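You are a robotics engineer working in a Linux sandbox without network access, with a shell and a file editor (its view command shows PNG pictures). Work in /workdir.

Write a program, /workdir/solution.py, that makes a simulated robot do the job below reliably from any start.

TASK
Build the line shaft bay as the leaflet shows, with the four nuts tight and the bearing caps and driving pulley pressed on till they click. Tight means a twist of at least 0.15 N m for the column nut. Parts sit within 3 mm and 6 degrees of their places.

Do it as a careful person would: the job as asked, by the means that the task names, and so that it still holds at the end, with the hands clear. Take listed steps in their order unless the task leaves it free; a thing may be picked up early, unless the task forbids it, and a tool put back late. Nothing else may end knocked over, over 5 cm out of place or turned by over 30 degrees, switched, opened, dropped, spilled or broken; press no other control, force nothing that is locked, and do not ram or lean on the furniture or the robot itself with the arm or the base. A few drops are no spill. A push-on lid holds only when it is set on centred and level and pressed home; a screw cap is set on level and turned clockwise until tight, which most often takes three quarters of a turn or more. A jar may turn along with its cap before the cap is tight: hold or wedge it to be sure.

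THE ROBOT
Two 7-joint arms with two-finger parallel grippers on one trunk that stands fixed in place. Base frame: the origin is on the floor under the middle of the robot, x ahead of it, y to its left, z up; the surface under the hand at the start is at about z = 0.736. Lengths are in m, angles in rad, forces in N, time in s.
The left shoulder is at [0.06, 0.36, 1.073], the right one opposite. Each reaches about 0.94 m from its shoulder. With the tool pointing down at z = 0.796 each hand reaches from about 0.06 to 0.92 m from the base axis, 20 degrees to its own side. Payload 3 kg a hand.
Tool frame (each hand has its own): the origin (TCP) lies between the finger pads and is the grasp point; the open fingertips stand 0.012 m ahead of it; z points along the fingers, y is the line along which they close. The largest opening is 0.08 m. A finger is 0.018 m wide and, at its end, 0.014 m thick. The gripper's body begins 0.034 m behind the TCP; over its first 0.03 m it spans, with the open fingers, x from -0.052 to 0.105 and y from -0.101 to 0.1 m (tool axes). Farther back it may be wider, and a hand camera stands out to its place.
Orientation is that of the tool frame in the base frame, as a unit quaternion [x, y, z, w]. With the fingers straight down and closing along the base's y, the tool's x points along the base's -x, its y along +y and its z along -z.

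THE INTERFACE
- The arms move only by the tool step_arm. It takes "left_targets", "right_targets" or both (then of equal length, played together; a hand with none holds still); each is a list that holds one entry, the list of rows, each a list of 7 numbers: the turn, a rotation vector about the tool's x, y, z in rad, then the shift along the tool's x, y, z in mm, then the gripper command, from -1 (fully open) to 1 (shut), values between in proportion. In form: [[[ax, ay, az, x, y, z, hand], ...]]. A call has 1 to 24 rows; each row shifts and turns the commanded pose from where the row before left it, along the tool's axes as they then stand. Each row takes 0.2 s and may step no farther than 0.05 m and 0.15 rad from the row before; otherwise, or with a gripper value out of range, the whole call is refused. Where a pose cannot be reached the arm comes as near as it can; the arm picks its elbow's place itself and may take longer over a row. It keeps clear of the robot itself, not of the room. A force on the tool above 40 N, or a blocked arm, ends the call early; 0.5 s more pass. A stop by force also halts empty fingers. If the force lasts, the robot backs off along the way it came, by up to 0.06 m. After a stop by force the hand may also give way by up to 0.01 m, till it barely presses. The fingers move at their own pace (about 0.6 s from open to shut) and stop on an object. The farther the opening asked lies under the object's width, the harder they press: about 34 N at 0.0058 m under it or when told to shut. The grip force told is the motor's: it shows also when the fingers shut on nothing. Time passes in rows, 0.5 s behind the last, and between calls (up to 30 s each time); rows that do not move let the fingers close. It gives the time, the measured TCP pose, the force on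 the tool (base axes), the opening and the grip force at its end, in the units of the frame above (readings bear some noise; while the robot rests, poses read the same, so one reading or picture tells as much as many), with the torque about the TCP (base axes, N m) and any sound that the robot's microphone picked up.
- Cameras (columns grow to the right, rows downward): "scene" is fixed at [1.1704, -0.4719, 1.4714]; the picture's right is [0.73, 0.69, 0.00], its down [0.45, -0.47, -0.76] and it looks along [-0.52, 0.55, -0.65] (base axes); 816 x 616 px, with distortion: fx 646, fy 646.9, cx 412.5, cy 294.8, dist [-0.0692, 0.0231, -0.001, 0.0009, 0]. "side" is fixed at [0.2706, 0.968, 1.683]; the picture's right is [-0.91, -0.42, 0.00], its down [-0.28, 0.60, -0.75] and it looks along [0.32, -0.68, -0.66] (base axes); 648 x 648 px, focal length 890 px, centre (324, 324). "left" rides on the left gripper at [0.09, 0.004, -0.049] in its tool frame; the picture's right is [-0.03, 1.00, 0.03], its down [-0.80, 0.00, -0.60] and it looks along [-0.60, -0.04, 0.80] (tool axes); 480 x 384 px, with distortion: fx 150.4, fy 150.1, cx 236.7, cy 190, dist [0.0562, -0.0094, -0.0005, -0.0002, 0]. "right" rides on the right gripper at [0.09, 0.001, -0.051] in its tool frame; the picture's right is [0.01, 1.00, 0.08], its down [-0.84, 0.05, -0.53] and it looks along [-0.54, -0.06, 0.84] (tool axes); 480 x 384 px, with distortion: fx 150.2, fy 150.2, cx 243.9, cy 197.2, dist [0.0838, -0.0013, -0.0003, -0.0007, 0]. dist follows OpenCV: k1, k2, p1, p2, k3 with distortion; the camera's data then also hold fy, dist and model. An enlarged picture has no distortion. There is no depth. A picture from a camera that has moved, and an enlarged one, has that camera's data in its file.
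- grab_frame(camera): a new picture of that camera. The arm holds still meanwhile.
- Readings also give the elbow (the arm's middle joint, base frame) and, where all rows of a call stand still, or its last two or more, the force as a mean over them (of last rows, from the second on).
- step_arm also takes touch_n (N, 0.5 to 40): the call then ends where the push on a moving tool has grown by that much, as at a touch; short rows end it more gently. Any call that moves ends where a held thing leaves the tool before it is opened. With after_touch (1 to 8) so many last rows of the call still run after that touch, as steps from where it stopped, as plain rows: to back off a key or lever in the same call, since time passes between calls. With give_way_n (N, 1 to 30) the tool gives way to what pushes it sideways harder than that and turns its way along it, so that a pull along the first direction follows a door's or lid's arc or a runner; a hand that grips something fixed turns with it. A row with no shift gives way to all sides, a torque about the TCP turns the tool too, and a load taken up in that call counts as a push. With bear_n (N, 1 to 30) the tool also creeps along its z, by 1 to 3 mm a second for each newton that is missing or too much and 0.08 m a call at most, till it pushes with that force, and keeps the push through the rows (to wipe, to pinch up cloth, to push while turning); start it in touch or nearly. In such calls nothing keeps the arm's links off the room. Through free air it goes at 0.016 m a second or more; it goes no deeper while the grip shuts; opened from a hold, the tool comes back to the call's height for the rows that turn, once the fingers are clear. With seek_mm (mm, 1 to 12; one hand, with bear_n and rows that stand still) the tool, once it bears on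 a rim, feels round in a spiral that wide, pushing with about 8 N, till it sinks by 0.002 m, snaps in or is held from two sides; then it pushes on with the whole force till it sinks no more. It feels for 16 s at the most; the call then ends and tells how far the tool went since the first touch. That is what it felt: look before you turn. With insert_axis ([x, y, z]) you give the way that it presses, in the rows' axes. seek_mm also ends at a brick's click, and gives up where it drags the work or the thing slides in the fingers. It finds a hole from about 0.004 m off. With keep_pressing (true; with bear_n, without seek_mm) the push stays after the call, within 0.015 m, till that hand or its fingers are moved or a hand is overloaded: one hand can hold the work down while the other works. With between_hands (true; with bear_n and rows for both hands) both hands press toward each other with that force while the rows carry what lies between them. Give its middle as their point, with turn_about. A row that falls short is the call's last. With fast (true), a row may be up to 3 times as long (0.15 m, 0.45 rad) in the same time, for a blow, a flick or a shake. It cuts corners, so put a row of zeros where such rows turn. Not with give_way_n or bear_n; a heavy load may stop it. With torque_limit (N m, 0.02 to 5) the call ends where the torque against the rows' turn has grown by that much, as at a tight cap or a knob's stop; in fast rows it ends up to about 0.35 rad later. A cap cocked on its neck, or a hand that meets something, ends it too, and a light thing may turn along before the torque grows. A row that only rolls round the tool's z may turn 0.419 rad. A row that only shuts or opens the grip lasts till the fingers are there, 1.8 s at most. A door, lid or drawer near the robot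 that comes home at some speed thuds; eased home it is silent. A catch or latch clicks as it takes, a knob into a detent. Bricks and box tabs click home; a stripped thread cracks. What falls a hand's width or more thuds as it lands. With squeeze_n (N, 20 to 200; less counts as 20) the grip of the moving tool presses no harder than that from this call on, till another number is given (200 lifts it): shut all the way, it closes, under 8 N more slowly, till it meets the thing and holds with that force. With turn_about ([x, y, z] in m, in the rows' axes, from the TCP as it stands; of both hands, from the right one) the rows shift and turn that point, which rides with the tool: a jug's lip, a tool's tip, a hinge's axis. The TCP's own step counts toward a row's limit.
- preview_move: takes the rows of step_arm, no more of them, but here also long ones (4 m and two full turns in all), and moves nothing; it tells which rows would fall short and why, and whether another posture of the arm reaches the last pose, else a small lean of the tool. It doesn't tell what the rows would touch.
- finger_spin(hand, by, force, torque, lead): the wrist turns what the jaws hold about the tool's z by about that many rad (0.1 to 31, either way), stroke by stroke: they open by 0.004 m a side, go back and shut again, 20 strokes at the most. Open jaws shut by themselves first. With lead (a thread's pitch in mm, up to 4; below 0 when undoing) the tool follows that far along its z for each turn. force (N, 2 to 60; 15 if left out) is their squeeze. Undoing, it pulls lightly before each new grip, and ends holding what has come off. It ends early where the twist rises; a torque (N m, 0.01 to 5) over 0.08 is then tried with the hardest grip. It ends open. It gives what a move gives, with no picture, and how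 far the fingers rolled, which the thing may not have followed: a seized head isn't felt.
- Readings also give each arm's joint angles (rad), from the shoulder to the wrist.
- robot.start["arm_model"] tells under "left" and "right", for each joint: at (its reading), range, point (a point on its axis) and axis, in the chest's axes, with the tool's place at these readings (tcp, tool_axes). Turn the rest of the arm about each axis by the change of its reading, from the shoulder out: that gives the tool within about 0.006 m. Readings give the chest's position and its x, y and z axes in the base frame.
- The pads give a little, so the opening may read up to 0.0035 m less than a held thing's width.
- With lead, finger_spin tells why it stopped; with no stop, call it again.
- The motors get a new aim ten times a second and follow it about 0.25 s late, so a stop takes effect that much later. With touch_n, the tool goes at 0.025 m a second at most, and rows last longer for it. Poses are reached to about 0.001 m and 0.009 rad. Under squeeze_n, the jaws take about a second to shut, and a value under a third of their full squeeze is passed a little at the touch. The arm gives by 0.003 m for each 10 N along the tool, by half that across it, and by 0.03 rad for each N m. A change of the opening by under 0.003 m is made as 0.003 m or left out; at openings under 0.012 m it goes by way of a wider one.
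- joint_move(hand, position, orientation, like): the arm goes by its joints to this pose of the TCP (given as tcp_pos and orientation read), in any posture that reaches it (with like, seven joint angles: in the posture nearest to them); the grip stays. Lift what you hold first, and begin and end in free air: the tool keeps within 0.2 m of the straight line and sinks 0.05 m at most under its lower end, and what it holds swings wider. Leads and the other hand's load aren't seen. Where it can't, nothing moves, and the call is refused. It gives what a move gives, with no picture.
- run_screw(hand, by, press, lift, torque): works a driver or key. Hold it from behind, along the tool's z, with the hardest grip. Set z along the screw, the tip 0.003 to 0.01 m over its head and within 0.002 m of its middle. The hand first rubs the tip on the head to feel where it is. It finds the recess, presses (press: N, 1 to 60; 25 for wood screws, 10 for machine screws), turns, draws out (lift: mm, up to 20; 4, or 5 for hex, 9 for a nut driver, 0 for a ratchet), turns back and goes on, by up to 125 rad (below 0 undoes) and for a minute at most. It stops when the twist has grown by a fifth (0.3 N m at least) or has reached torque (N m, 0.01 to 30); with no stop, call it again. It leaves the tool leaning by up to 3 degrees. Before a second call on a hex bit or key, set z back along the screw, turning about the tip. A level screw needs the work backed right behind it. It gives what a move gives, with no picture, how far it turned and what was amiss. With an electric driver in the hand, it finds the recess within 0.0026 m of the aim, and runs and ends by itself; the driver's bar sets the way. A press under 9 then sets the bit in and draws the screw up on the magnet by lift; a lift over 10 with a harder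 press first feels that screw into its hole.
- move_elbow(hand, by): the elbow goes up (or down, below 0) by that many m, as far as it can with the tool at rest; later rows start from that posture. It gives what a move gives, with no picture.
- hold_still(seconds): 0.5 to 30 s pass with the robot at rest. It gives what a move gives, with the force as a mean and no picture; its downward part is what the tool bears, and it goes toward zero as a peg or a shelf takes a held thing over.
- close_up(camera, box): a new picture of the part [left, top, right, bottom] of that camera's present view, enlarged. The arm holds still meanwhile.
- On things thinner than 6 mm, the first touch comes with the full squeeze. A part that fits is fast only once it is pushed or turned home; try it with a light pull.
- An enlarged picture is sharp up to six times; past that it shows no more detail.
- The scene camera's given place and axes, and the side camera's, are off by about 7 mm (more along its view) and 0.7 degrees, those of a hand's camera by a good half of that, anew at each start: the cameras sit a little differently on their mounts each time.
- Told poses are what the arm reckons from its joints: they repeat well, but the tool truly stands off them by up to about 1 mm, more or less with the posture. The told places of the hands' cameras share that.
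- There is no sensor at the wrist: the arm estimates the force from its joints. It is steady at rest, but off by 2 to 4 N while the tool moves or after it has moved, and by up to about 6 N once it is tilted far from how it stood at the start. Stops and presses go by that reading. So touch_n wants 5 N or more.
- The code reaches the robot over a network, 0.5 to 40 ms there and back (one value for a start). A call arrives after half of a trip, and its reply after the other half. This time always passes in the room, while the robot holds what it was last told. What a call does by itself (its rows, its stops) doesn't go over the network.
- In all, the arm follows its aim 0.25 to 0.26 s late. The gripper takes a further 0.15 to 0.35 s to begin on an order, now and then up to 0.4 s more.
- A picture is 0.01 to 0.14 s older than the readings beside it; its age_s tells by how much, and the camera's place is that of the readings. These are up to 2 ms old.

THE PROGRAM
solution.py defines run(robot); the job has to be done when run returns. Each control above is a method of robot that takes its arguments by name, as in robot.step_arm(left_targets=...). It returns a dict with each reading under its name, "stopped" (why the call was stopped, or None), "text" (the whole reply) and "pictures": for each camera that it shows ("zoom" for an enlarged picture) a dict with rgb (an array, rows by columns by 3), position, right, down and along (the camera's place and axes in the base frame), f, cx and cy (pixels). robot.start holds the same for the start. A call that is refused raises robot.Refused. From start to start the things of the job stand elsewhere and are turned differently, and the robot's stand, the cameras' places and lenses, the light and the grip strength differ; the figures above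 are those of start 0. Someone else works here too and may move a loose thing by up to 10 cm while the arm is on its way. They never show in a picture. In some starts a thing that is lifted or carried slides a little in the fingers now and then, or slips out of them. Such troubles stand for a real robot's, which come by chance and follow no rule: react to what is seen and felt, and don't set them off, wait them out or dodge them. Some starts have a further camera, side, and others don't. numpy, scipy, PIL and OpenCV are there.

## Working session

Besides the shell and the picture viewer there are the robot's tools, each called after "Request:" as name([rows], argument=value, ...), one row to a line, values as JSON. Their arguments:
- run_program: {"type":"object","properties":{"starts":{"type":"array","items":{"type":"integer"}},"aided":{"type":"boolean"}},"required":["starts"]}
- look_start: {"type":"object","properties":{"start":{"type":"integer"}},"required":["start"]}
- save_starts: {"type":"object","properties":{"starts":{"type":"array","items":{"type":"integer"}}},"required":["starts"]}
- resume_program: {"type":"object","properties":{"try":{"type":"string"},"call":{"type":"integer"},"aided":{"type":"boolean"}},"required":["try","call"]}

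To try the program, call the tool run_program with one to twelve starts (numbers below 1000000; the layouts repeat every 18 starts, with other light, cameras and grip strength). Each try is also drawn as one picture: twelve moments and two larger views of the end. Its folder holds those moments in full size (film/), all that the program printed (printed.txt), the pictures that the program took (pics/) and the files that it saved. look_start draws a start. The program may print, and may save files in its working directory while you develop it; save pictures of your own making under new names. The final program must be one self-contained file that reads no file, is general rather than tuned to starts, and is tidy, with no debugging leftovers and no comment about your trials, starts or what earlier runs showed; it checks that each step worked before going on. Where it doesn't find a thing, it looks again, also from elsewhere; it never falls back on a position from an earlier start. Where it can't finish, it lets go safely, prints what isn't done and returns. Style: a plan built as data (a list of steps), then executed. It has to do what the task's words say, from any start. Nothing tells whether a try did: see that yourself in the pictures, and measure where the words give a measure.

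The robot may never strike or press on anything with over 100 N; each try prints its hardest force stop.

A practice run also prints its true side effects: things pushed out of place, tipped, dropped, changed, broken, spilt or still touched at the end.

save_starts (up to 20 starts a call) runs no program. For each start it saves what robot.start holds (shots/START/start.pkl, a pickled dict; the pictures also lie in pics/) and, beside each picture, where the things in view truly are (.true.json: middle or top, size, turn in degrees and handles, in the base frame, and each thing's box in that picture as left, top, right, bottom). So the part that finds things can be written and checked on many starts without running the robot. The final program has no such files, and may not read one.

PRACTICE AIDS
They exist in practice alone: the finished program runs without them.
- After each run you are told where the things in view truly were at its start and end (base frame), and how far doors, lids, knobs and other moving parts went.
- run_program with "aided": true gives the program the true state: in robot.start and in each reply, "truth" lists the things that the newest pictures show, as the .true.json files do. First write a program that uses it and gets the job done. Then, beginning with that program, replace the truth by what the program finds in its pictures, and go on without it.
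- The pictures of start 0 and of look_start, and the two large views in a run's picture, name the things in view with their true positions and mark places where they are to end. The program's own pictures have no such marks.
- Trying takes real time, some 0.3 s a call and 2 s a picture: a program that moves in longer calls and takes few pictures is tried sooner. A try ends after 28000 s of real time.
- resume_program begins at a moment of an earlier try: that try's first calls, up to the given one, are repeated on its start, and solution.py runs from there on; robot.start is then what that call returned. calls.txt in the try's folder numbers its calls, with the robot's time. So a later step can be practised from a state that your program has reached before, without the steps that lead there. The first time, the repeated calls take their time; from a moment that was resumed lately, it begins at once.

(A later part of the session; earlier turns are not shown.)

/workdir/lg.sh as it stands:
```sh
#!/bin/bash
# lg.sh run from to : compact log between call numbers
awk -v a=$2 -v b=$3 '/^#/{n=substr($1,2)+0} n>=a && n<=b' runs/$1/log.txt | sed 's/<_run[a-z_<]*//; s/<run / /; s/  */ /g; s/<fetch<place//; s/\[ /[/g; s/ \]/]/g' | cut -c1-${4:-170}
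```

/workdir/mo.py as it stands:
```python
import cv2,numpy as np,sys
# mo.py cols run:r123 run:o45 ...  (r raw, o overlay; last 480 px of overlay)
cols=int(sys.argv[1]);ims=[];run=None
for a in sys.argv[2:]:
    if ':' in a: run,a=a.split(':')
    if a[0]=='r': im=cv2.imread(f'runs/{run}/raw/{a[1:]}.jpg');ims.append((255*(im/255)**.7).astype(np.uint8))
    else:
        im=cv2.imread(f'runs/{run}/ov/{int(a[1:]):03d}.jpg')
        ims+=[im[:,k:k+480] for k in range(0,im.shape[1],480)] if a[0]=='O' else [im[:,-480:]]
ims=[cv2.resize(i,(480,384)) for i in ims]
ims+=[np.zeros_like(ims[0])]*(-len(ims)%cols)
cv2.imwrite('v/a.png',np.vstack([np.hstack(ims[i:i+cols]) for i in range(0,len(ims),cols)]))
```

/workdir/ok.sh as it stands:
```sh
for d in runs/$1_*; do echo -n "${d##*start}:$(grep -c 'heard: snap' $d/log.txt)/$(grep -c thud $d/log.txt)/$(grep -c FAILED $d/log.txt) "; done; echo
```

```bash
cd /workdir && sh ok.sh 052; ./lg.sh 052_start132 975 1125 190
```

```text
127:3/0/0 131:3/0/0 132:2/1/1 133:3/2/0 134:3/0/0 135:3/0/0 136:3/0/0 137:3/1/0 138:3/0/0 139:3/1/0 140:3/0/0 141:3/0/0 
#975 t1543 step r grasp<turn_round<press_on p[759.7 -158.2 905.] F[0.3 -0.8 1.5] M0.16 g50.6/34 
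#976 t1544 step r grasp<turn_round<press_on p[762.7 -182.7 905.4] F[-1.3 1.5 -0.3] M0.05 g50.6/35 
#977 t1545 hold r sight_held<grasp<turn_round p[762.6 -182.7 905.1] F[-1.4 1.4 -0.3] M0.04 g50.6/35 
 fit394 @978 best_of<sight_held<grasp PULLEY met 0.83 len 202 x [-0.05 0.04 0.21 -0.01 0.29 -0.04]
 fit395 @978 best_of<sight_held<grasp PULLEY met 0.83 len 202 x [-0.2 0.04 -1.71 -0. 0.42 -0.01]
 fit396 @978 best_of<sight_held<grasp PULLEY met 0.18 len 206 x [-0.31 0.01 -0.12 -0.01 -0.28 0.02]
 fit397 @978 best_of<sight_held<grasp PULLEY met 0.15 len 208 x [0.14 0.01 0.27 -0. -0.03 0.02]
#979 t1546 step r go<travel<lower p[762.6 -183.4 951.] F[-1.2 0.2 -1.4] M0.02 g50.6/35 J[-0.1 0.7 0.4 1.4 -0.3 1.1 -1.3]
#980 t1550 step r go<travel<lower p[651.4 -315.7 949.9] F[-0.5 0.5 -1.5] M0.13 g50.6/36 J[-0.1 0.3 0.2 2. -0.1 0.8 0.1]
#981 t1552 step r go<travel<lower p[653.2 -316. 798.8] F[0.8 -0.7 0.3] M0.20 g50.6/35 J[-0. 0.6 0.1 2. -0.1 0.5 0.2]
#982 t1554 hold r sight_held<lower<turn_round p[653.1 -316. 798.8] F[0.9 -0.9 0.3] M0.20 g50.6/35 
 fit398 @983 best_of<sight_held<lower PULLEY met 0.89 len 204 x [-0.6 -0.28 0.12 0.03 -0. -0.05]
 fit399 @983 best_of<sight_held<lower PULLEY met 0.59 len 203 x [-1.05 -0.38 -1.16 0.05 -1.06 -0.1]
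 fit400 @983 best_of<sight_held<lower PULLEY met 0.17 len 206 x [-0.66 -0. -0.36 -0. -0.25 -0.]
 fit401 @983 best_of<sight_held<lower PULLEY met 0.13 len 208 x [0.04 -0.03 0.09 0.01 -0.05 0.03]
#984 t1555 step r lower<turn_round<press_on p[651.4 -315.8 778.8] F[-1. -0.9 -0.9] M0.10 g50.6/35 
#985 t1556 step r lower<turn_round<press_on {'touch_n': 6} p[651.4 -315.7 773.2] F[-0.4 -0.7 0.8] M0.17 g50.6/35 stopped in row 3 (right hand): the force on the tool changed by as much as wa
#986 t1558 step r turn_round<press_on p[651.3 -315.7 773.2] F[-0.4 -1.1 0.1] M0.19 g54.6/0 
#987 t1561 step r turn_round<press_on p[652.2 -316.3 774.5] F[-0.3 -1.1 -1.1] M0.02 g79.6/0 
#988 t1563 step r grasp<turn_round<press_on p[652.2 -316.1 774.4] F[-0.1 -1.2 -1.1] M0.02 g52.4/35 
#989 t1564 step r grasp<turn_round<press_on p[652.2 -316.6 799.7] F[-0.2 -0.2 -2.9] M0.08 g52.4/35 
#990 t1565 hold r sight_held<grasp<turn_round p[652.2 -316.5 799.6] F[-0.3 -0.1 -2.8] M0.09 g52.4/35 
 fit402 @991 best_of<sight_held<grasp PULLEY met 0.34 len 212 x [-0.46 -0.21 0.03 0.02 -0.13 0.]
 fit403 @991 best_of<sight_held<grasp PULLEY met 0.18 len 212 x [-0.47 -0.2 -0.25 0.03 -0.07 -0.07]
 fit404 @991 best_of<sight_held<grasp PULLEY met 0.16 len 214 x [-0.21 0.15 -0.3 -0.02 0. 0.01]
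 fit405 @991 best_of<sight_held<grasp PULLEY met 0.19 len 214 x [0.14 -0.25 -0.04 0.05 0.09 0.01]
 fit406 @991 best_of<sight_held<grasp PULLEY met 0.38 len 210 x [0.12 0.23 -0.59 -0.09 1.1 -0.35]
 fit407 @991 best_of<sight_held<grasp PULLEY met 0.38 len 210 x [0.56 0.24 -0.24 -0.08 -0.44 -0.68]
 fit408 @991 best_of<sight_held<grasp PULLEY met 0.32 len 214 x [0.7 -0.03 -0.3 0.02 1.21 -0.87]
!! driving pulley: the pulley sits askew in the fingers
#992 t1567 step r let_go<recover p[652. -316.5 839.4] F[-0.9 1.2 -2.7] M0.05 g52.4/34 
#993 t1568 step r go<travel<lower p[653.2 -315.6 800.1] F[0.3 -0.9 -1.2] M0.15 g52.4/35 J[-0.6 0.7 0.7 2. -0.7 0.7 -2.6]
#994 t1569 hold r sight_held<lower<set_down p[653.1 -316. 799.9] F[0.3 -0.9 -1.2] M0.15 g52.4/35 
 fit409 @995 best_of<sight_held<lower PULLEY met 0.33 len 210 x [-0.11 -0.21 0.04 0.02 0.03 -0.02]
 fit410 @995 best_of<sight_held<lower PULLEY met 0.38 len 210 x [-0.99 -0.55 -0.37 0.07 -0.08 0.02]
 fit411 @995 best_of<sight_held<lower PULLEY met 0.19 len 216 x [-0.11 0.19 -0.25 -0.03 0.01 0.02]
 fit412 @995 best_of<sight_held<lower PULLEY met 0.15 len 213 x [-0.06 -0.15 0.03 0.02 -0.01 0.04]
 fit413 @995 best_of<sight_held<lower PULLEY met 0.35 len 212 x [0.44 -0.02 -0.45 0.01 1.1 -0.86]
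 fit414 @995 best_of<sight_held<lower PULLEY met 0.44 len 170 x [0.34 -0.28 -0.39 0.07 -0.13 -0.18]
 fit415 @995 best_of<sight_held<lower PULLEY met 0.34 len 212 x [0.48 0.02 -0.42 0.02 1.75 -0.8]
#996 t1571 step r lower<set_down<let_go p[654. -316.5 780.8] F[0.2 -0.8 -0.5] M0.16 g52.4/35 
#997 t1572 step r lower<set_down<let_go {'touch_n': 6} p[652.8 -316.8 775.1] F[1.2 -0.2 0.4] M0.04 g52.4/35 
#998 t1574 step r release<set_down<let_go p[652.8 -316.9 775.1] F[1.2 -0.2 1.] M0.05 g59.4/0 
#999 t1575 step r release<set_down<let_go p[652.8 -317.1 820.1] F[-1.3 1.2 -2.1] M0.17 g59.4/0 
 TAKE pulley 1 right w52 cost14 [652. -316. 775.] yaw-0 tilt0 roll4 bend[28. 0.] slack206 -> [763. -183. 906.] yaw95 tilt0 roll-81 bend[57. 0.] slack81
#1000 t1576 step r go<travel<reach p[652.8 -317. 913.4] F[-1.4 -1.6 -0.4] M0.01 g59.4/0 J[-0.8 0.5 0.9 2. -0.6 0.9 -2.7]
#1001 t1580 step r go<travel<reach p[652.1 -316.3 914.4] F[-0.4 -0.3 -1.] M0.19 g59.4/0 J[-0.4 0.4 0.5 2. -0.3 0.8 -0.8]
#1002 t1582 step r go<travel<reach p[652. -315.5 855.] F[-1.6 0. 0.8] M0.07 g59.4/0 J[-0.4 0.5 0.5 2. -0.4 0.7 -0.7]
#1003 t1583 step r reach<take<take p[652. -315.6 854.7] F[-1.4 0.1 0.8] M0.08 g74.4/0 
#1004 t1584 hold r look<sight<reach p[652.1 -315.6 854.8] F[-1.4 0.1 0.8] M0.09 g74.4/0 
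 fit416 @1005 sight<reach<take PULLEY met 0.70 len 222 x [0.08 0.48 -1.4 0. 0. 1.09]
 fit417 @1005 sight<reach<take PULLEY met 0.70 len 222 x [1.07 0.48 -1.39 0. 0. -1.87]
#1006 t1586 step r reach<take<take p[652. -320. 808.5] F[0.7 -0.4 0.7] M0.24 g74.4/0 
#1007 t1587 hold r look<sight<reach p[651.9 -320. 808.4] F[0.8 -0.5 0.4] M0.25 g74.4/0 
 fit418 @1008 sight<reach<take PULLEY met 0.74 len 441 x [-0.14 -0.53 0.63 0. 0. -0.1]
#1009 t1589 step r arrive<reach<take p[652.3 -319.7 773.3] F[-1.3 -1.4 0.9] M0.22 g74.4/0 
#1010 t1590 step r grasp<take<fetch p[652.2 -319.6 773.3] F[-1.2 -1.4 0.2] M0.17 g50.6/35 
#1011 t1591 step r grasp<take<fetch p[652.2 -320.5 798.5] F[-0.7 -0.4 -3.1] M0.10 g50.6/35 
#1012 t1592 hold r sight_held<grasp<take p[652.3 -320.3 798.4] F[-0.7 -0.3 -3.] M0.10 g50.6/35 
 fit419 @1013 best_of<sight_held<grasp PULLEY met 0.90 len 202 x [-0.24 0.13 -0.22 -0.02 0.27 -0.1]
 fit420 @1013 best_of<sight_held<grasp PULLEY met 0.56 len 202 x [-1.15 0.1 -1.17 -0.01 -0.27 0.06]
 fit421 @1013 best_of<sight_held<grasp PULLEY met 0.15 len 206 x [-0.49 0.06 -0.24 -0.01 -0.38 0.03]
 fit422 @1013 best_of<sight_held<grasp PULLEY met 0.15 len 208 x [0.03 -0.17 -0.01 0.03 0.06 -0.02]
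#1014 t1594 step r go<travel<sight_end p[651.7 -320.9 985.] F[-0.1 -1.8 -1.8] M0.17 g50.6/35 J[-0.3 0.2 0.4 2. -0.1 0.9 0.]
#1015 t1597 step r go<travel<sight_end p[764.1 -182.4 985.9] F[-1.4 -2. -0.5] M0.10 g50.6/35 J[-0.2 0.7 0.6 1.4 -0.4 1.2 -1.2]
#1016 t1598 hold r look<sight_end<slide_on p[764.1 -182.4 986.6] F[-0.9 -2.1 -0.3] M0.10 g50.6/35 
#1018 t1600 step r sight_end<slide_on<press_on p[694. -195.1 940.2] F[0.8 1.7 -0.5] M0.18 g50.6/36 
#1019 t1601 hold r look<sight_end<slide_on p[694.1 -195.4 940.1] F[0.4 1.7 -0.6] M0.19 g50.6/34 
 fit423 @1020 locate<sight_end<slide_on SHAFT met 0.75 len 167 x [-0.44 -0.98 -0.18 0. 0. 0.]
 fit424 @1020 locate<sight_end<slide_on SHAFT met 0.76 len 167 x [-0.25 -2.94 -0.2 0. 0. 0.]
#1021 t1606 step l go<travel<sight_end p[738.3 76.1 1055.3] F[-0.3 -2. 1.6] M0.12 g0.0/27 J[0.2 0.7 0.2 1.2 -0.1 1.3 -1.]
#1022 t1607 step l go<travel<sight_end p[738.8 75.7 990.2] F[-0.2 -3.1 1.4] M0.02 g0.0/27 J[0.2 0.7 0.2 1.3 -0.2 1.2 -1.]
#1023 t1608 hold l look<sight_end<touch_end p[738.8 75.6 989.9] F[-0.4 -2.7 1.1] M0.01 g0.0/27 
#1025 t1610 step l sight_end<touch_end<back_shaft p[669.2 73.1 945.6] F[-0.4 -2.2 1.9] M0.02 g0.0/28 
#1026 t1611 hold l look<sight_end<touch_end p[669.4 73.1 945.6] F[-0.6 -2.3 1.8] M0.02 g0.0/27 
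 fit425 @1027 locate<sight_end<touch_end SHAFT met 0.85 len 123 x [2.33 -0.62 0.65 0. 0. 0.]
 fit426 @1027 locate<sight_end<touch_end SHAFT met 0.85 len 123 x [0.34 -0.82 0.64 0. 0. 0.]
 fit427 @1027 locate<sight_end<touch_end SHAFT met 0.85 len 123 x [2.51 -2.59 0.67 0. 0. 0.]
#1028 t1614 step l touch_end<back_shaft<slide_on p[742. 58.3 911.9] F[-0.9 -2.6 2.1] M0.07 g0.0/27 
#1029 t1615 step l arrive<touch_end<back_shaft p[744. 51.4 909.7] F[-0.2 -3.1 1.8] M-0.01 g0.0/28 
#1030 t1616 step l arrive<touch_end<back_shaft p[743.8 51.3 910.7] F[0. -2.8 1.8] M0.01 g0.0/27 
 fit428 @1031 best_of<sight_held<slide_on PULLEY met 0.82 len 213 x [0.56 0.03 0.24 -0. 0.11 0.04]
 fit429 @1031 best_of<sight_held<slide_on PULLEY met 0.57 len 202 x [-0.57 0.01 -0.57 -0.01 -0.2 0.01]
 fit430 @1031 best_of<sight_held<slide_on PULLEY met 0.18 len 206 x [-0.03 0. -0.02 -0. -0.09 0.01]
 fit431 @1031 best_of<sight_held<slide_on PULLEY met 0.15 len 208 x [-0.42 0.05 -0.17 -0.01 -0.2 0.]
#1032 t1618 step r slide_on<press_on p[762.9 -184.5 905.8] F[-1.3 0.4 -0.8] M0.17 g50.6/35 
#1033 t1618 step r arrive<slide_on<press_on p[762.8 -180.2 904.9] F[-0.8 -1. -0.8] M0.14 g50.6/35 
#1034 t1619 step r arrive<slide_on<press_on p[762.9 -179.9 906.] F[-0.5 -0.6 -1.8] M0.22 g50.6/35 
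#1035 t1621 step r slide_on<press_on {'touch_n': 7} p[761. -157.7 905.5] F[-0.3 -3.8 0.] M0.19 g50.6/35 
#1036 t1622 step l squeeze<slide_on<press_on p[743.7 51. 910.8] F[-0.8 -0.5 1.5] M0.02 g0.0/27 R p[760.9 -157.8 905.5] F[0.2 -4.9 -0.3] g50.6
#1037 t1623 step l squeeze<slide_on<press_on p[743.4 51.1 910.8] F[-0.6 1.1 1.] M0.10 g0.0/27 R p[761.2 -157.6 905.5] F[-1.2 -7. 0.1] g50.6
#1038 t1624 step l squeeze<slide_on<press_on p[744. 51.1 910.8] F[-1.5 3.9 1.7] M0.11 g0.0/27 R p[761.3 -157.6 905.5] F[-1.5 -9.1 0.8] g50.6
#1039 t1624 step l squeeze<slide_on<press_on p[744.1 51.1 910.8] F[-1.2 4.2 1.7] M0.13 g0.0/28 R p[761.3 -157.6 905.5] F[-1.1 -8.8 0.1] g50.6
#1040 t1625 step l squeeze<slide_on<press_on p[744.2 51. 910.8] F[-2.1 6.3 2.4] M0.12 g0.0/27 R p[761.3 -157.7 905.5] F[-0.8 -10.4 0.1] g50.6
#1041 t1626 step l squeeze<slide_on<press_on p[744.3 51. 910.8] F[-2. 6.4 2.2] M0.11 g0.0/27 R p[761.3 -157.6 905.5] F[-0.1 -11.5 0.1] g50.6
#1042 t1627 step l squeeze<slide_on<press_on p[744.3 51. 910.9] F[-2. 8.5 2.3] M0.11 g0.0/27 R p[761.2 -157.7 905.5] F[0.6 -13.1 0.1] g50.6
#1043 t1627 step l squeeze<slide_on<press_on p[744.4 51. 910.8] F[-4.2 10.8 2.7] M0.09 g0.0/27 R p[761.4 -157.7 905.5] F[-1.1 -15.7 0.4] g50.6
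#1044 t1628 step l squeeze<slide_on<press_on p[743.3 51. 910.9] F[0.2 -1. 0.4] M0.10 g0.0/27 R p[761.1 -157.7 905.5] F[-0.8 -4.8 -0.2] g50.6
#1045 t1629 step l squeeze<slide_on<press_on p[743.4 51. 910.9] F[0.6 -2. 0.4] M0.10 g0.0/27 R p[761.1 -157.7 905.5] F[-0.5 -3.4 -0.2] g50.6
#1046 t1630 step r release<slide_on<press_on p[761. -157.6 905.5] F[-0.7 -2.2 -0.2] M0.13 g58.5/0 
#1047 t1631 step r release<slide_on<press_on p[760.2 -157.3 949.8] F[0.1 -1.2 -2.8] M0.10 g58.5/0 
#1048 t1632 step r go<travel<sight_end p[760.1 -158.2 985.7] F[-0.8 -0.3 -0.7] M0.04 g58.5/0 J[-0.1 0.7 0.6 1.3 -0.4 1.2 -1.2]
#1049 t1633 step r go<travel<sight_end p[765.2 -204.9 987.3] F[-0.9 0.7 -0.3] M0.13 g58.5/0 J[-0.4 0.8 0.7 1.4 -0.1 1.1 -1.4]
#1050 t1634 hold r look<sight_end<touch_end p[765.6 -205. 987.6] F[-1.1 0.9 -0.2] M0.18 g58.5/0 
#1052 t1636 step r sight_end<touch_end<push_home p[696.7 -218. 940.5] F[0.3 0.1 0.3] M0.26 g58.5/0 
#1053 t1637 hold r look<sight_end<touch_end p[696.2 -217.5 941.3] F[0.1 -0.3 0.2] M0.24 g58.5/0 
 fit432 @1054 locate<sight_end<touch_end PULLEY met 0.83 len 403 x [-0.15 -0.01 -0.35 0. 0. 0.]
 fit433 @1054 locate<sight_end<touch_end PULLEY met 0.83 len 403 x [-0.34 1.97 -0.35 0. 0. 0.]
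 fit434 @1054 locate<sight_end<touch_end PULLEY met 0.83 len 403 x [1.84 0.17 -0.35 0. 0. 0.]
 fit435 @1054 locate<sight_end<touch_end PULLEY met 0.83 len 403 x [-0.15 -0.01 1.64 0. 0. 0.]
#1055 t1640 step r touch_end<push_home<press_on p[763.7 -188.3 905.6] F[-0.3 -1. 1.] M0.03 g12.3/0 
#1056 t1641 step r arrive<touch_end<push_home p[763.2 -181.7 907.] F[0. -1.5 -0.5] M0.12 g12.3/0 
#1057 t1642 step l squeeze<push_home<press_on p[743.8 50.5 911.] F[0.3 -1.8 2.5] M0.15 g0.0/27 R p[762.8 -180.8 906.7] F[0. -1.4 -0.6] g12.3
#1058 t1643 step l squeeze<push_home<press_on p[743.7 50.4 910.9] F[0. -0.8 2.3] M0.15 g0.0/27 R p[763.1 -180.4 906.8] F[0. -1.9 0.1] g12.3
#1059 t1644 step l squeeze<push_home<press_on p[743.6 50.3 910.9] F[0.2 0.5 2.7] M0.14 g0.0/28 R p[763.1 -180.4 907.1] F[0.2 -3.1 0.1] g12.3
#1060 t1644 step l squeeze<push_home<press_on p[743.8 50.3 910.9] F[-0.5 2.7 3.1] M0.14 g0.0/27 R p[763.6 -180.2 907.3] F[0.1 -5.5 0.] g12.3
#1061 t1645 step l squeeze<push_home<press_on p[744.5 50.1 910.7] F[-1.2 4.5 3.5] M0.10 g0.0/28 R p[763.2 -180.5 907.2] F[0.4 -6.4 -0.3] g12.3
#1062 t1646 step l squeeze<push_home<press_on p[744.5 50.1 910.7] F[-0.6 5.5 3.4] M0.09 g0.0/27 R p[764. -180.2 907.2] F[0.3 -7.7 0.] g12.3
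#1063 t1646 step l squeeze<push_home<press_on p[744.6 50. 910.7] F[-2.3 7.5 3.7] M0.08 g0.0/28 R p[763.9 -180.2 907.1] F[0.4 -9.3 -0.1] g12.3
#1064 t1647 step l squeeze<push_home<press_on p[744.6 49.8 910.7] F[-1.9 9.1 3.7] M0.06 g0.0/27 R p[764. -180.4 907.1] F[0.5 -9.9 0.] g12.3
#1065 t1648 step l squeeze<push_home<press_on p[744.6 49.8 910.7] F[-2.4 9.3 3.8] M0.06 g0.0/27 R p[763.7 -180.4 907.1] F[0.5 -10.8 0.] g12.3
#1066 t1649 step l squeeze<push_home<press_on p[744.8 49.7 910.7] F[-4.3 11.5 3.7] M0.05 g0.0/27 R p[764.3 -180.4 907.1] F[0.2 -12.9 -0.2] g12.3
#1067 t1650 step l squeeze<push_home<press_on p[745.1 49.4 910.9] F[-3.3 12. 2.8] M0.03 g0.0/27 R p[764.6 -180.9 906.8] F[0.2 -14.1 0.1] g12.3
#1068 t1650 step l squeeze<push_home<press_on p[745.1 49.4 910.8] F[-4.5 14. 3.7] M0.03 g0.0/27 R p[764.3 -180.9 906.8] F[0.1 -15.9 -0.6] g12.3
#1069 t1651 step l squeeze<push_home<press_on p[745.4 49.3 910.9] F[-6.3 16.1 4.2] M-0.02 g0.0/28 R p[764.3 -180.9 906.6] F[0.2 -17.4 -0.7] g12.3
#1070 t1652 step l squeeze<push_home<press_on p[745.4 49.4 910.9] F[-5.1 16.7 4.1] M-0.01 g0.0/27 R p[764.1 -180.8 906.5] F[0.4 -18.7 -0.6] g12.3
#1071 t1653 step l squeeze<push_home<press_on p[745.7 49.4 911.] F[-6.3 18.4 4.9] M-0.04 g0.0/28 R p[763.9 -180.4 906.4] F[1.3 -20. -0.7] g12.8
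#1072 t1654 step l squeeze<push_home<press_on p[745.8 49.2 911.] F[-6. 20.1 4.8] M-0.05 g0.0/27 R p[764.6 -180.7 906.7] F[3.4 -21.7 -2.8] g10.6
#1073 t1654 step l squeeze<push_home<press_on p[745.8 49.1 911.] F[-6.2 20.8 5.] M-0.06 g0.0/27 R p[765.1 -180.8 906.3] F[2.5 -22.2 -2.] g10.6
#1074 t1655 step l squeeze<push_home<press_on p[746.1 49. 911.2] F[-7.1 22.7 5.5] M-0.05 g0.0/28 R p[765.1 -180.9 906.3] F[1.9 -23.9 -1.2] g10.6
#1075 t1656 step l squeeze<push_home<press_on p[746.1 49.1 911.1] F[-7.6 23.6 5.6] M-0.06 g0.0/28 R p[765.1 -180.7 906.3] F[2.3 -25.1 -2.8] g10.6
#1076 t1657 step l squeeze<push_home<press_on p[746.2 49. 911.2] F[-7.7 24.8 6.] M-0.06 g0.0/27 R p[765. -180.8 906.3] F[2.6 -26.5 -1.3] g10.6
#1077 t1657 step l squeeze<push_home<press_on p[746.6 49.1 911.4] F[-8.8 26.9 6.3] M-0.08 g0.0/27 R p[764.9 -180.9 906.3] F[3.2 -28.3 -1.3] g10.6
#1078 t1659 step l squeeze<push_home<press_on p[744.1 50.2 910.6] F[-2.2 6. 2.7] M-0.13 g0.0/27 R p[763.8 -180.3 906.9] F[0.9 -8.3 -0.8] g11.7
#1079 t1660 step l squeeze<push_home<press_on p[743.2 50.3 910.5] F[-1.5 0.6 2.2] M-0.03 g0.0/27 R p[763.4 -180.2 907.1] F[0.8 -2.9 -1.] g11.7
#1080 t1660 step l push_home<press_on p[743.3 56.4 910.7] F[-0.9 -3.4 1.4] M0.08 g0.0/27 R p[764. -185.4 906.3] F[-0.2 -0.2 0.4] g11.7
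 TAKE pulley 1 right w52 cost15 [761. -158. 906.] yaw95 tilt0 roll-79 bend[57. 0.] slack77 -> [652. -316. 775.] yaw0 tilt0 roll4 bend[28. 0.] slack206
#1081 t1662 step l go<rest<travel p[742.7 55.5 1053.6] F[-0.3 -2.8 1.2] M0.09 g0.0/27 J[0.3 0.7 0.2 1.1 -0.2 1.4 -1.]
#1082 t1667 step l go<rest<travel p[620.4 558.7 1055.2] F[-0.7 -2.8 0.1] M0.05 g0.0/27 J[-0.2 0.2 -0.2 1.9 0. 1.1 -0.4]
#1083 t1668 step l go<rest<travel p[619.7 561. 1053.3] F[-2.3 -1.7 0.5] M-0.04 g0.0/28 J[-0.2 0.2 -0.2 1.9 0. 1.1 -0.4]
#1084 t1669 step r go<travel<reach p[764. -186.1 986.3] F[-1.6 -0.7 -0.9] M0.17 g11.7/0 J[-0.4 0.7 0.7 1.4 -0.1 1.1 -1.4]
#1085 t1672 step r go<travel<reach p[760.3 -157.9 986.] F[-0.4 -0.7 0.7] M0.22 g11.7/0 J[0. 0.7 0.4 1.3 -0.3 1.2 -0.2]
#1086 t1673 step r reach<take<turn_round p[760.4 -157.4 985.8] F[-1. -0.2 0.] M0.21 g73.9/0 
#1087 t1674 hold r look<sight<reach p[760.4 -157.4 985.8] F[-1. -0.3 0.] M0.20 g73.9/0 
 fit436 @1088 sight<reach<take PULLEY met 0.67 len 222 x [0.51 0.08 0. 0. 0. -0.82]
 fit437 @1088 sight<reach<take PULLEY met 0.70 len 222 x [0.44 0.14 -0.05 0. 0. -2.95]
#1089 t1677 step r reach<take<turn_round p[760.3 -159.3 941.6] F[0.9 0.1 0.9] M0.11 g73.9/0 
#1090 t1678 hold r look<sight<reach p[760.4 -159.3 942.] F[0.9 0.1 0.8] M0.11 g73.9/0 
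 fit438 @1091 sight<reach<take PULLEY met 0.75 len 441 x [0.11 0.14 -0.04 0. 0. -0.17]
#1092 t1680 step r arrive<reach<take p[760.6 -159.4 905.1] F[-1.8 -1.5 1.4] M0.18 g73.9/0 
#1093 t1681 step r grasp<turn_round<press_on p[760.6 -158.9 906.8] F[-2.1 -1.2 1.9] M0.13 g50.6/35 
#1094 t1682 step r grasp<turn_round<press_on p[763.1 -184.2 905.4] F[-1. 1.1 -1.] M0.09 g50.6/35 
#1095 t1684 hold r sight_held<grasp<turn_round p[762.8 -184. 905.3] F[-0.7 0.9 -1.] M0.12 g50.6/35 
 fit439 @1096 best_of<sight_held<grasp PULLEY met 0.84 len 202 x [-0.17 0.12 0.02 -0.01 0.27 -0.02]
 fit440 @1096 best_of<sight_held<grasp PULLEY met 0.55 len 204 x [-0.97 0.07 -0.98 -0. -0.41 -0.01]
 fit441 @1096 best_of<sight_held<grasp PULLEY met 0.21 len 206 x [-0.48 0.03 -0.27 -0.01 -0.31 -0.]
 fit442 @1096 best_of<sight_held<grasp PULLEY met 0.12 len 210 x [-0.16 -0.01 0.32 0. -0.1 -0.01]
#1097 t1685 step r go<travel<lower p[762.3 -183.8 950.2] F[-1.1 0. -1.7] M0.13 g39.6/0 J[-0.2 0.7 0.5 1.4 -0.4 1.1 -1.2] | heard: thud | stopped in row 2 (right hand): the held thing left th
!! driving pulley: the pulley slipped out of the fingers
#1098 t1687 step r let_go<recover p[762.1 -183.8 990.4] F[-1.9 -0.6 -2.7] M0.23 g47.5/0 
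#1099 t1688 step r go<travel<stands p[762.5 -184. 1043.4] F[-0.5 0. -0.6] M0.16 g47.5/0 J[-0.1 0.7 0.6 1.3 -0.3 1.3 -1.2]
#1100 t1692 step r go<travel<stands p[840.4 -170. 1042.9] F[0.2 -0.5 -0.3] M0.08 g47.5/0 J[0.1 0.8 0.2 0.9 -0.2 1.2 0.3]
#1101 t1693 step r stands<find_parts<recover p[840. -169.3 1043.9] F[0. -1. -0.7] M0.06 g79.4/0 
#1102 t1694 hold r look<scan<find_parts p[840. -169.3 1044.] F[0. -1. -0.8] M0.06 g79.4/0 
 fit443 @1104 identify<identify<examine PULLEY met 0.53 len 224 x [-0.04 0.72 -0.03 0. 0. 2.43]
 fit444 @1104 identify<identify<examine PULLEY met 0.52 len 224 x [-0.76 -0.92 -0.02 0. 0. -4.21]
 fit445 @1104 identify<identify<examine PULLEY met 0.53 len 224 x [0.34 -0.31 -0.01 0. 0. -0.11]
 fit446 @1104 identify<identify<examine PULLEY met 0.47 len 224 x [0.1 -0.3 -0. 0. 0. -2.28]
 fit447 @1104 identify<identify<examine PULLEY met 0.56 len 224 x [0.11 0.64 -0.03 0. 0. 2.42]
 fit448 @1104 identify<identify<examine PULLEY met 0.56 len 224 x [0.11 0.64 -0.03 0. 0. 2.43]
 fit449 @1104 identify<identify<examine PULLEY met 0.47 len 222 x [-0.49 1.3 3.19 6.05 -0.18 1.13]
 fit450 @1104 identify<identify<examine PULLEY met 0.49 len 222 x [-0.44 1.2 2.76 7.17 1.52 2.11]
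 fit451 @1104 identify<identify<examine PULLEY met 0.48 len 224 x [-0.44 1.19 2.69 4.34 -2.7 1.02]
 fit452 @1104 identify<identify<examine PULLEY met 0.84 len 222 x [-0.22 -1.44 -1.59 -7.26 0.1 0.45]
 fit453 @1104 identify<identify<examine PULLEY met 0.85 len 224 x [-0.24 -1.43 -1.51 -6.92 2.69 -2.2]
 fit454 @1104 identify<identify<examine PULLEY met 0.83 len 224 x [-0.23 -1.44 -1.63 -7.9 -2.7 2.79]
 fit455 @1104 identify<identify<examine PULLEY met 0.85 len 224 x [-0.26 0.27 -3.54 7.59 2.09 -4.1]
 fit456 @1104 identify<identify<examine PULLEY met 0.85 len 222 x [-0.26 0.26 -3.55 7.39 -0.52 0.08]
 fit457 @1104 identify<identify<examine PULLEY met 0.84 len 224 x [1.41 0.27 -3.52 6.79 -3.59 3.92]
#1105 t1700 step r identify<identify<examine p[840. -259.3 1043.7] F[-0.1 1.4 -0.2] M0.13 g79.4/0 
#1106 t1701 hold r look<identify<identify p[840.2 -259.6 1043.1] F[0. 1. -0.5] M0.20 g79.4/0 
#1108 t1702 step r identify<identify<examine p[839.8 -169.9 1044.5] F[-0.7 0.6 -1.] M0.08 g79.4/0 
 fit458 @1108 identify<identify<examine PULLEY met 0.81 len 449 x [-0.12 0.43 -1.28 -0. -0.32 -0.19]
 fit459 @1108 identify<identify<examine PULLEY met 0.80 len 449 x [-0.1 0.42 -1.39 0.65 0.92 0.79]
 ID [753. -183.] pul0:0.53 pul1:0.56 pul2:0.22 pul2:0.37 pul2:0.49 pul2:0.85 pul2:0.85 => ADDED
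#1109 t1704 hold r look<identify<identify p[839.7 -169.5 1044.4] F[-0.9 1.2 -0.8] M0.18 g79.4/0 
 fit460 @1110 identify<identify<examine PULLEY met 0.53 len 224 x [-1.19 -0.31 -0.01 0. 0. -4.14]
 fit461 @1110 identify<identify<examine PULLEY met 0.55 len 224 x [-0.43 -0. -0.02 0. 0. 2.47]
 fit462 @1110 identify<identify<examine PULLEY met 0.55 len 224 x [-0.43 -0. -0.02 0. 0. 2.47]
 fit463 @1110 identify<identify<examine PULLEY met 0.56 len 224 x [-0.32 -0.11 -0.02 0. 0. 2.31]
 fit464 @1110 identify<identify<examine PULLEY met 0.56 len 224 x [-0.29 -0.11 -0.02 0. 0. 2.32]
 fit465 @1110 identify<identify<examine PULLEY met 0.48 len 224 x [-2.1 -0.41 -0.02 0. 0. -3.87]
 fit466 @1110 identify<identify<examine PULLEY met 0.46 len 62 x [0.66 -2.01 0. 0. 0. 0.95]
 fit467 @1110 identify<identify<examine PULLEY met 0.46 len 62 x [0.66 -2.01 0. 0. 0. 0.95]
 fit468 @1110 identify<identify<examine PULLEY met 0.45 len 65 x [0.63 -2.01 -0. 0. 0. 1.23]
 fit469 @1110 identify<identify<examine PULLEY met 0.62 len 41 x [0.44 -1.22 -8.53 -0.57 1.37 -0.39]
 fit470 @1110 identify<identify<examine PULLEY met 0.58 len 39 x [-0.26 -0.85 -2.3 0.4 1.59 -1.06]
 fit471 @1110 identify<identify<examine PULLEY met 0.63 len 48 x [0.19 -1.25 -9.13 -0.23 1.34 -0.56]
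 fit472 @1110 identify<identify<examine PULLEY met 0.49 len 62 x [0.02 -1.01 -2.68 1.5 0.63 -0.27]
 fit473 @1110 identify<identify<examine PULLEY met 0.52 len 80 x [-0.05 -1.49 -3.11 4.33 -2.02 0.8]
 fit474 @1110 identify<identify<examine PULLEY met 0.54 len 74 x [1.9 -1.03 -1.76 1. -2.96 1.09]
 fit475 @1110 identify<identify<examine PULLEY met 0.79 len 6 x [1.59 0.66 -2.12 -0. -0.11 0.43]
 fit476 @1110 identify<identify<examine PULLEY met 0.56 len 175 x [-0.49 -0.33 -2.14 2.76 0.16 -0.54]
 ID [754. -183.] pul0:0.55 pul1:0.56 pul2:0.46 pul2:0.40 pul2:0.63 pul2:0.54 pul2:0.56 => 
!! driving pulley: no hand can bring a pulley to its place
#1111 t1731 step r go<travel<stands p[819.9 -279.2 1044.6] F[-0.1 0.4 -1.8] M0.26 g79.4/0 J[-0.1 0.7 0.3 1.1 -0.2 1.2 0.2]
#1112 t1732 hold r look<scan<find_parts p[819.9 -279.9 1044.] F[-0.2 -0.5 -1.6] M0.19 g79.4/0 
 fit477 @1114 identify<identify<examine PULLEY met 0.76 len 224 x [0.23 -0.93 -2.97 -6.42 0.5 0.94]
 fit478 @1114 identify<identify<examine PULLEY met 0.76 len 224 x [0.18 0.67 -2.63 -6.12 3.15 -1.68]
 fit479 @1114 identify<identify<examine PULLEY met 0.76 len 224 x [0.2 0.69 -2.76 -7.25 -2.88 2.81]
#1115 t1737 step r identify<identify<examine p[819.7 -190.2 1044.5] F[0. -1.1 -1.2] M0.06 g79.4/0 
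#1116 t1738 hold r look<identify<identify p[819.8 -189.7 1044.5] F[-0.1 -1.3 -0.9] M0.05 g79.4/0 
#1118 t1740 step r identify<identify<examine p[819.4 -279.7 1044.] F[-0.3 0.5 -0.3] M0.09 g79.4/0 
 fit480 @1118 identify<identify<examine PULLEY met 0.80 len 449 x [-0.45 -0.73 -1.27 -0.66 0.43 0.15]
 fit481 @1118 identify<identify<examine PULLEY met 0.80 len 449 x [-0.01 2.11 -2.52 9.15 -0.2 2.02]
 ID [751. -236.] pul0:0.30 pul1:0.30 pul2:0.22 pul2:0.29 pul2:0.29 pul2:0.76 pul2:0.37 => 0.22 0.29 0.21 0.28 0.26 0.78 0.78 ADDED
#1119 t1741 hold r look<identify<identify p[819.7 -279.7 1043.9] F[-0.6 -0.4 -0.2] M-0.02 g79.4/0 
 fit482 @1120 identify<identify<examine PULLEY met 0.47 len 72 x [0.04 -0.37 -2.35 -0.27 1.2 0.18]
 fit483 @1120 identify<identify<examine PULLEY met 0.47 len 76 x [0.01 -0.25 -2.78 -0.08 -1.69 -0.2]
 fit484 @1120 identify<identify<examine PULLEY met 0.96 len 67 x [0.13 -0.21 -3.15 -6.44 0.53 0.91]
 fit485 @1120 identify<identify<examine PULLEY met 0.95 len 71 x [0.05 1.38 -2.75 -6.19 3.24 -1.56]
 fit486 @1120 identify<identify<examine PULLEY met 0.93 len 44 x [0.03 1.26 -2.09 -7.49 -3.05 2.74]
#1121 t1747 step r identify<identify<examine p[819.4 -190.7 1043.5] F[-0.7 -1.1 -0.3] M0.25 g79.4/0 
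#1122 t1748 hold r look<identify<identify p[819.4 -190.2 1043.8] F[-1. -0.7 -0.7] M0.23 g79.4/0 
#1124 t1750 step r identify<identify<examine p[819.9 -279.2 1043.] F[0.2 0.1 -0.7] M0.18 g79.4/0 
 fit487 @1124 identify<identify<examine PULLEY met 0.47 len 88 x [-0.04 -0.76 -3.13 -4.04 1.9 -0.22]
 fit488 @1124 identify<identify<examine PULLEY met 0.89 len 94 x [-0.07 -0.69 -2.15 -1.35 0.28 0.62]
 fit489 @1124 identify<identify<examine PULLEY met 0.87 len 67 x [0.22 -0.41 -3.65 4.9 -0.01 -0.45]
 ID [775. -199.] pul0:0.26 pul1:0.31 pul2:0.31 pul2:0.30 pul2:0.47 pul2:0.96 pul2:0.35 => 0.20 0.23 0.29 0.21 0.40 0.85 0.82 
!! driving pulley: no hand can bring a pulley to its place
#1125 t1771 step r go<travel<stands p[719.7 -279.1 1044.1] F[0.1 -1. -0.3] M0.08 g79.4/0 J[-0.1 0.7 0.2 1.1 -0.1 1.7 0.2]
```

View /workdir/runs/052_start132/film.png

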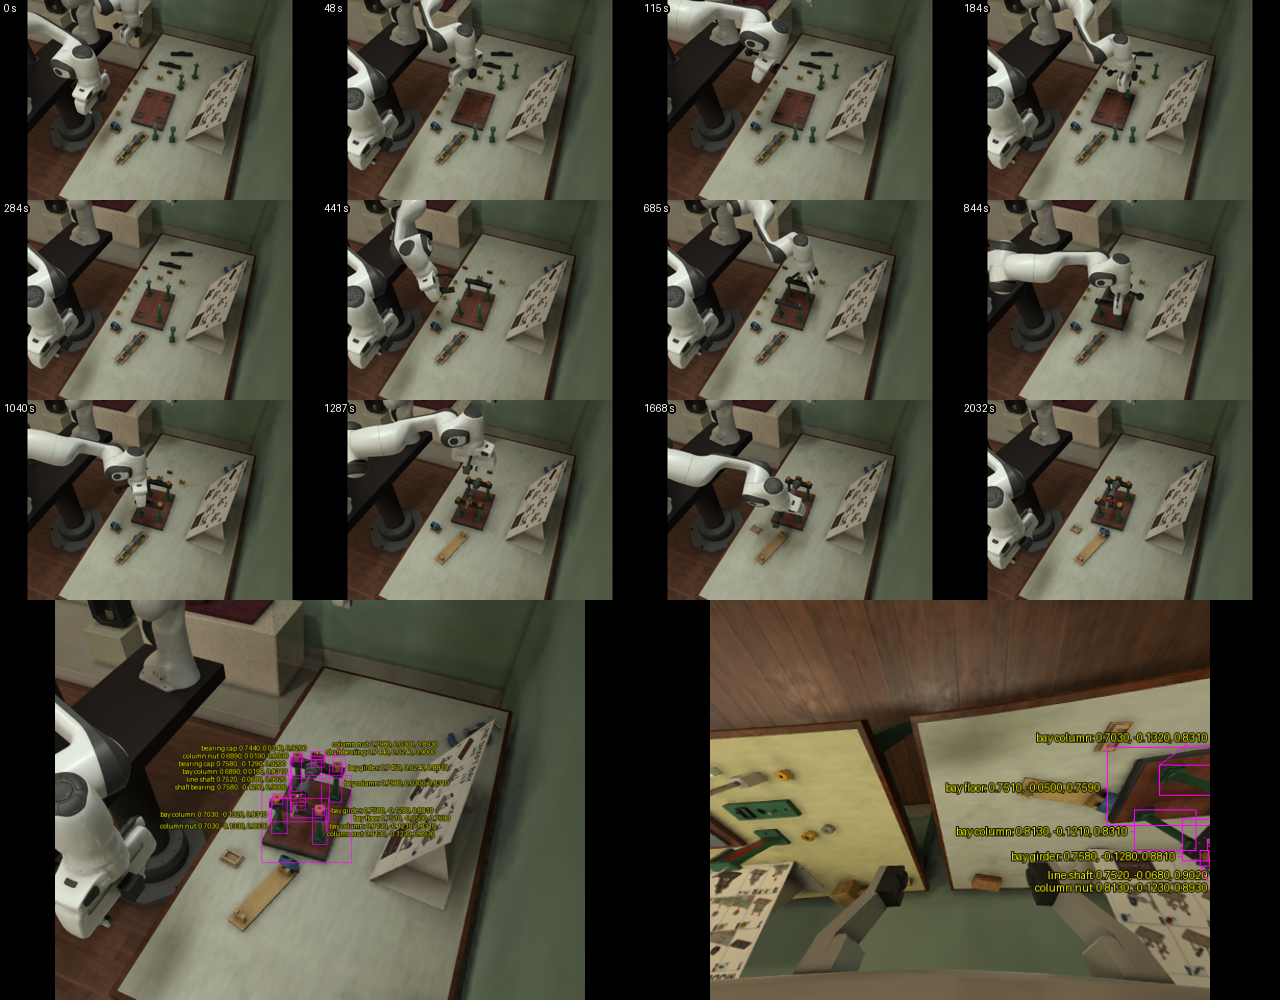

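```bash
cd /workdir && python3 mo.py 3 052_start132:r983 r991 r1005 r1104 r1108 r1114 && echo ok; sed -n 60,175p src/70_skills.py
```

```text
        """Add pictures of the places where a part is to sit; returns the floor's pose as they tell it."""
        floor, joints, seat = self.bench.floor, apply(seat, kind.joints), shift(*seat[:3, 3])
        views += [arm.look(apply(floor, joint + slab(52, 52, -18, 18))) for joint in joints]
        supports = [thing for thing in self.bench.things()
                    if thing.seat is not None and thing.shape in kind.on and room_round(thing.shape, thing.seat, joints) < 25]

        def placer(camera, thing, own):
            return lambda x: (camera, floor @ seat @ nudge(x) @ inverse(seat) @ thing.seat @ nudge(x[own:]))

        sights = [Sight(view, thing.shape, placer(view.pose, thing, 6 * number), self.hiders(thing))
                  for view in views for number, thing in enumerate(supports, 1)]
        play = (0.6, 0.6, 0, 0, 0, 3) if len(supports) > 1 else (0,) * 6
        x, met, _ = max((adjust(sights, (2, 2, 1, 0, 0, 1) + play * len(supports), (3, 2) + FINE, first)
                         for first in RESTARTS), key=lambda found: found[1])
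        if met < 0.3:
            self.floor_moved = True
            raise Trouble(f"the seat of the {kind.name} is not to be seen")
        floor = floor @ seat @ nudge(x) @ inverse(seat)
        if kind.shape is NUT:
            column = shift(*seat[:2, 3], DECK_Z)
            return fit(STUD, floor @ column, views, (1, 1, 0.5, 0, 0, 0))[0] @ inverse(column)
        return floor

    def inspect(self, arm, part, floor):
        """Check that a part which was let go sits in its seat; if not, it counts as loose again."""
        pose, stand, joints = floor @ part.seat, arm.pose, part.kind.joints
        for aside in (0, 30, -30):
            if aside:
                self.go(arm, shift(z=25) @ stand @ shift(y=aside))
            views = [arm.look(apply(pose @ shift(*joint), slab(52, 52, -10, 30))) for joint in joints]
            found, met = fit(part.shape, pose, views, (0.5, 0.5, 3, 1, 1, 1), self.hiders(part), (4, 3, 2) + FINE)
            proud = (apply(found, joints) - apply(pose, joints))[:, 2].max()
            if met > LIKELY and proud < 3:
                return
        if met < LIKELY:
            self.forget(part)
            raise Trouble(f"the {part.kind.name} is not in its seat")
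        part.pose, part.seat = found, None
        raise Trouble(f"the {part.kind.name} stands {proud:.1f} mm proud of its seat")

    def locate(self, part, views):
        """The pose of a seated part as the views show it."""
        poses = [part.pose @ shift(*first) for first in (*RESTARTS, *np.outer((-6, -4, 4), part.kind.axis))]
        pose, met = max((fit(part.shape, pose, views, (2, 2, 2, 0, 0, 0), self.hiders(part), (3, 2) + FINE) for pose in poses),
                        key=lambda found: found[1])
        if met < 0.3:
            self.floor_moved = True
            raise Trouble(f"the {part.kind.name} is not to be seen in its seat")
        return pose

    # taking and setting down

    def reach(self, way):
        """Bring the open fingers round a part, by two looks at it."""
        arm, part, grip, views = way.arm, way.part, way.grip, []
        part.pose = way.start
        swing = self.bench.askance(arm, shift(z=45) @ lifted(part.pose @ grip.entry, 35), part.middle)
        self.travel(arm, swing[0])
        arm.move(opening=way.opening)
        self.sight(arm, part, views, 9)
        arm.glide(*swing, arm.drawn_in(lifted(part.pose @ grip.entry, 35)))
        self.sight(arm, part, views, 3)
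        arm.arrive(part.pose @ grip.entry)

    def take(self, way):
        self.reach(way)
        self.grasp(way)

    def grasp(self, way, out=UP):
        """Shut the fingers on a part and draw it out of its place."""
        arm, part, grip = way.arm, way.part, way.grip
        arm.move(opening=SHUT)
        arm.width, arm.span = grip.width, grip.span
        if grip.makeshift:
            arm.width, part.pose = max(arm.gap + 1, 6), arm.pose @ inverse(grip.pose)
        if not arm.grips_part:
            self.forget(part)
            raise Trouble(f"the fingers missed the {part.kind.name}")
        arm.held, arm.errand = part, (part.pose if out is UP else way.goal, way.goal)
        arm.grasp = inverse(arm.pose) @ part.pose
        arm.grasp[1, 3] = inverse(grip.pose)[1, 3]
        arm.glide(shift(*25 * out) @ arm.pose, step=10)
        if not self.sight_held(arm) and not grip.makeshift:
            raise Trouble(f"the {part.kind.name} sits askew in the fingers")

    def release(self, arm, pose, seat=None):
        part, arm.held = arm.held, None
        part.pose, part.seat = pose, seat
        arm.move(opening=arm.span + 7)
        arm.glide(arm.drawn_in(lifted(arm.pose, 45)), step=15)
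        return part

    def lower(self, arm, spot):
        """Carry the held part to a spot, till it touches what is under it."""
        self.travel(arm, shift(z=25) @ spot @ inverse(arm.grasp))
        self.sight_held(arm)
        rest = spot @ inverse(arm.grasp)
        arm.glide(shift(z=15) @ rest, shift(z=5) @ rest, step=10)
        arm.expect(rest, 10)
        arm.move(shift(z=-1) @ rest, step=2, touch_n=6)

    def set_down(self, arm, spot):
        self.lower(arm, spot)
        self.release(arm, spot)

    def relay(self, way):
        """Move a part to another place on the table; it is looked for anew there if it may have settled otherwise."""
        part = way.part
        self.take(way)
        self.set_down(way.arm, way.goal)
        part.lie = part.stand
        if way.grip.makeshift or part.fallen:
            self.forget(part)
            self.find_parts()

    def fetch(self, kind, seat, arms):[ WARN:0@0.058] global loadsave.cpp:275 findDecoder imread_('runs/052_start132/raw/1108.jpg'): can't open/read file: check file path/integrity
Traceback (most recent call last):
  File "/workdir/mo.py", line 6, in <module>
    if a[0]=='r': im=cv2.imread(f'runs/{run}/raw/{a[1:]}.jpg');ims.append((255*(im/255)**.7).astype(np.uint8))
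                                                                                ~~^~~~
TypeError: unsupported operand type(s) for /: 'NoneType' and 'int'
```

View /workdir/v/a.png

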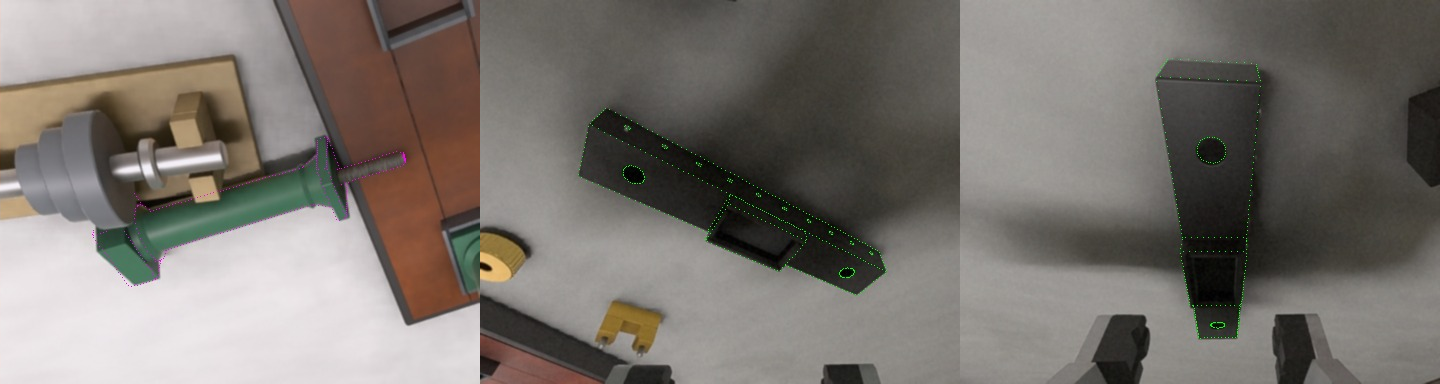

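```bash
cd /workdir && ls runs/052_start132/raw | grep jpg | sort -n | tail -42 | head -22 | tr '\n' ' '; python3 mo.py 3 052_start132:r983 r991 r1005 r1103 r1104 r1107 && echo ok
```

```text
1091.jpg 1096.jpg 1103.jpg 1104.jpg 1107.jpg 1110.jpg 1113.jpg 1114.jpg 1117.jpg 1120.jpg 1123.jpg 1127.jpg 1128.jpg 1131.jpg 1134.jpg 1137.jpg 1142.jpg 1143.jpg 1146.jpg 1149.jpg 1152.jpg 1156.jpg ok
```

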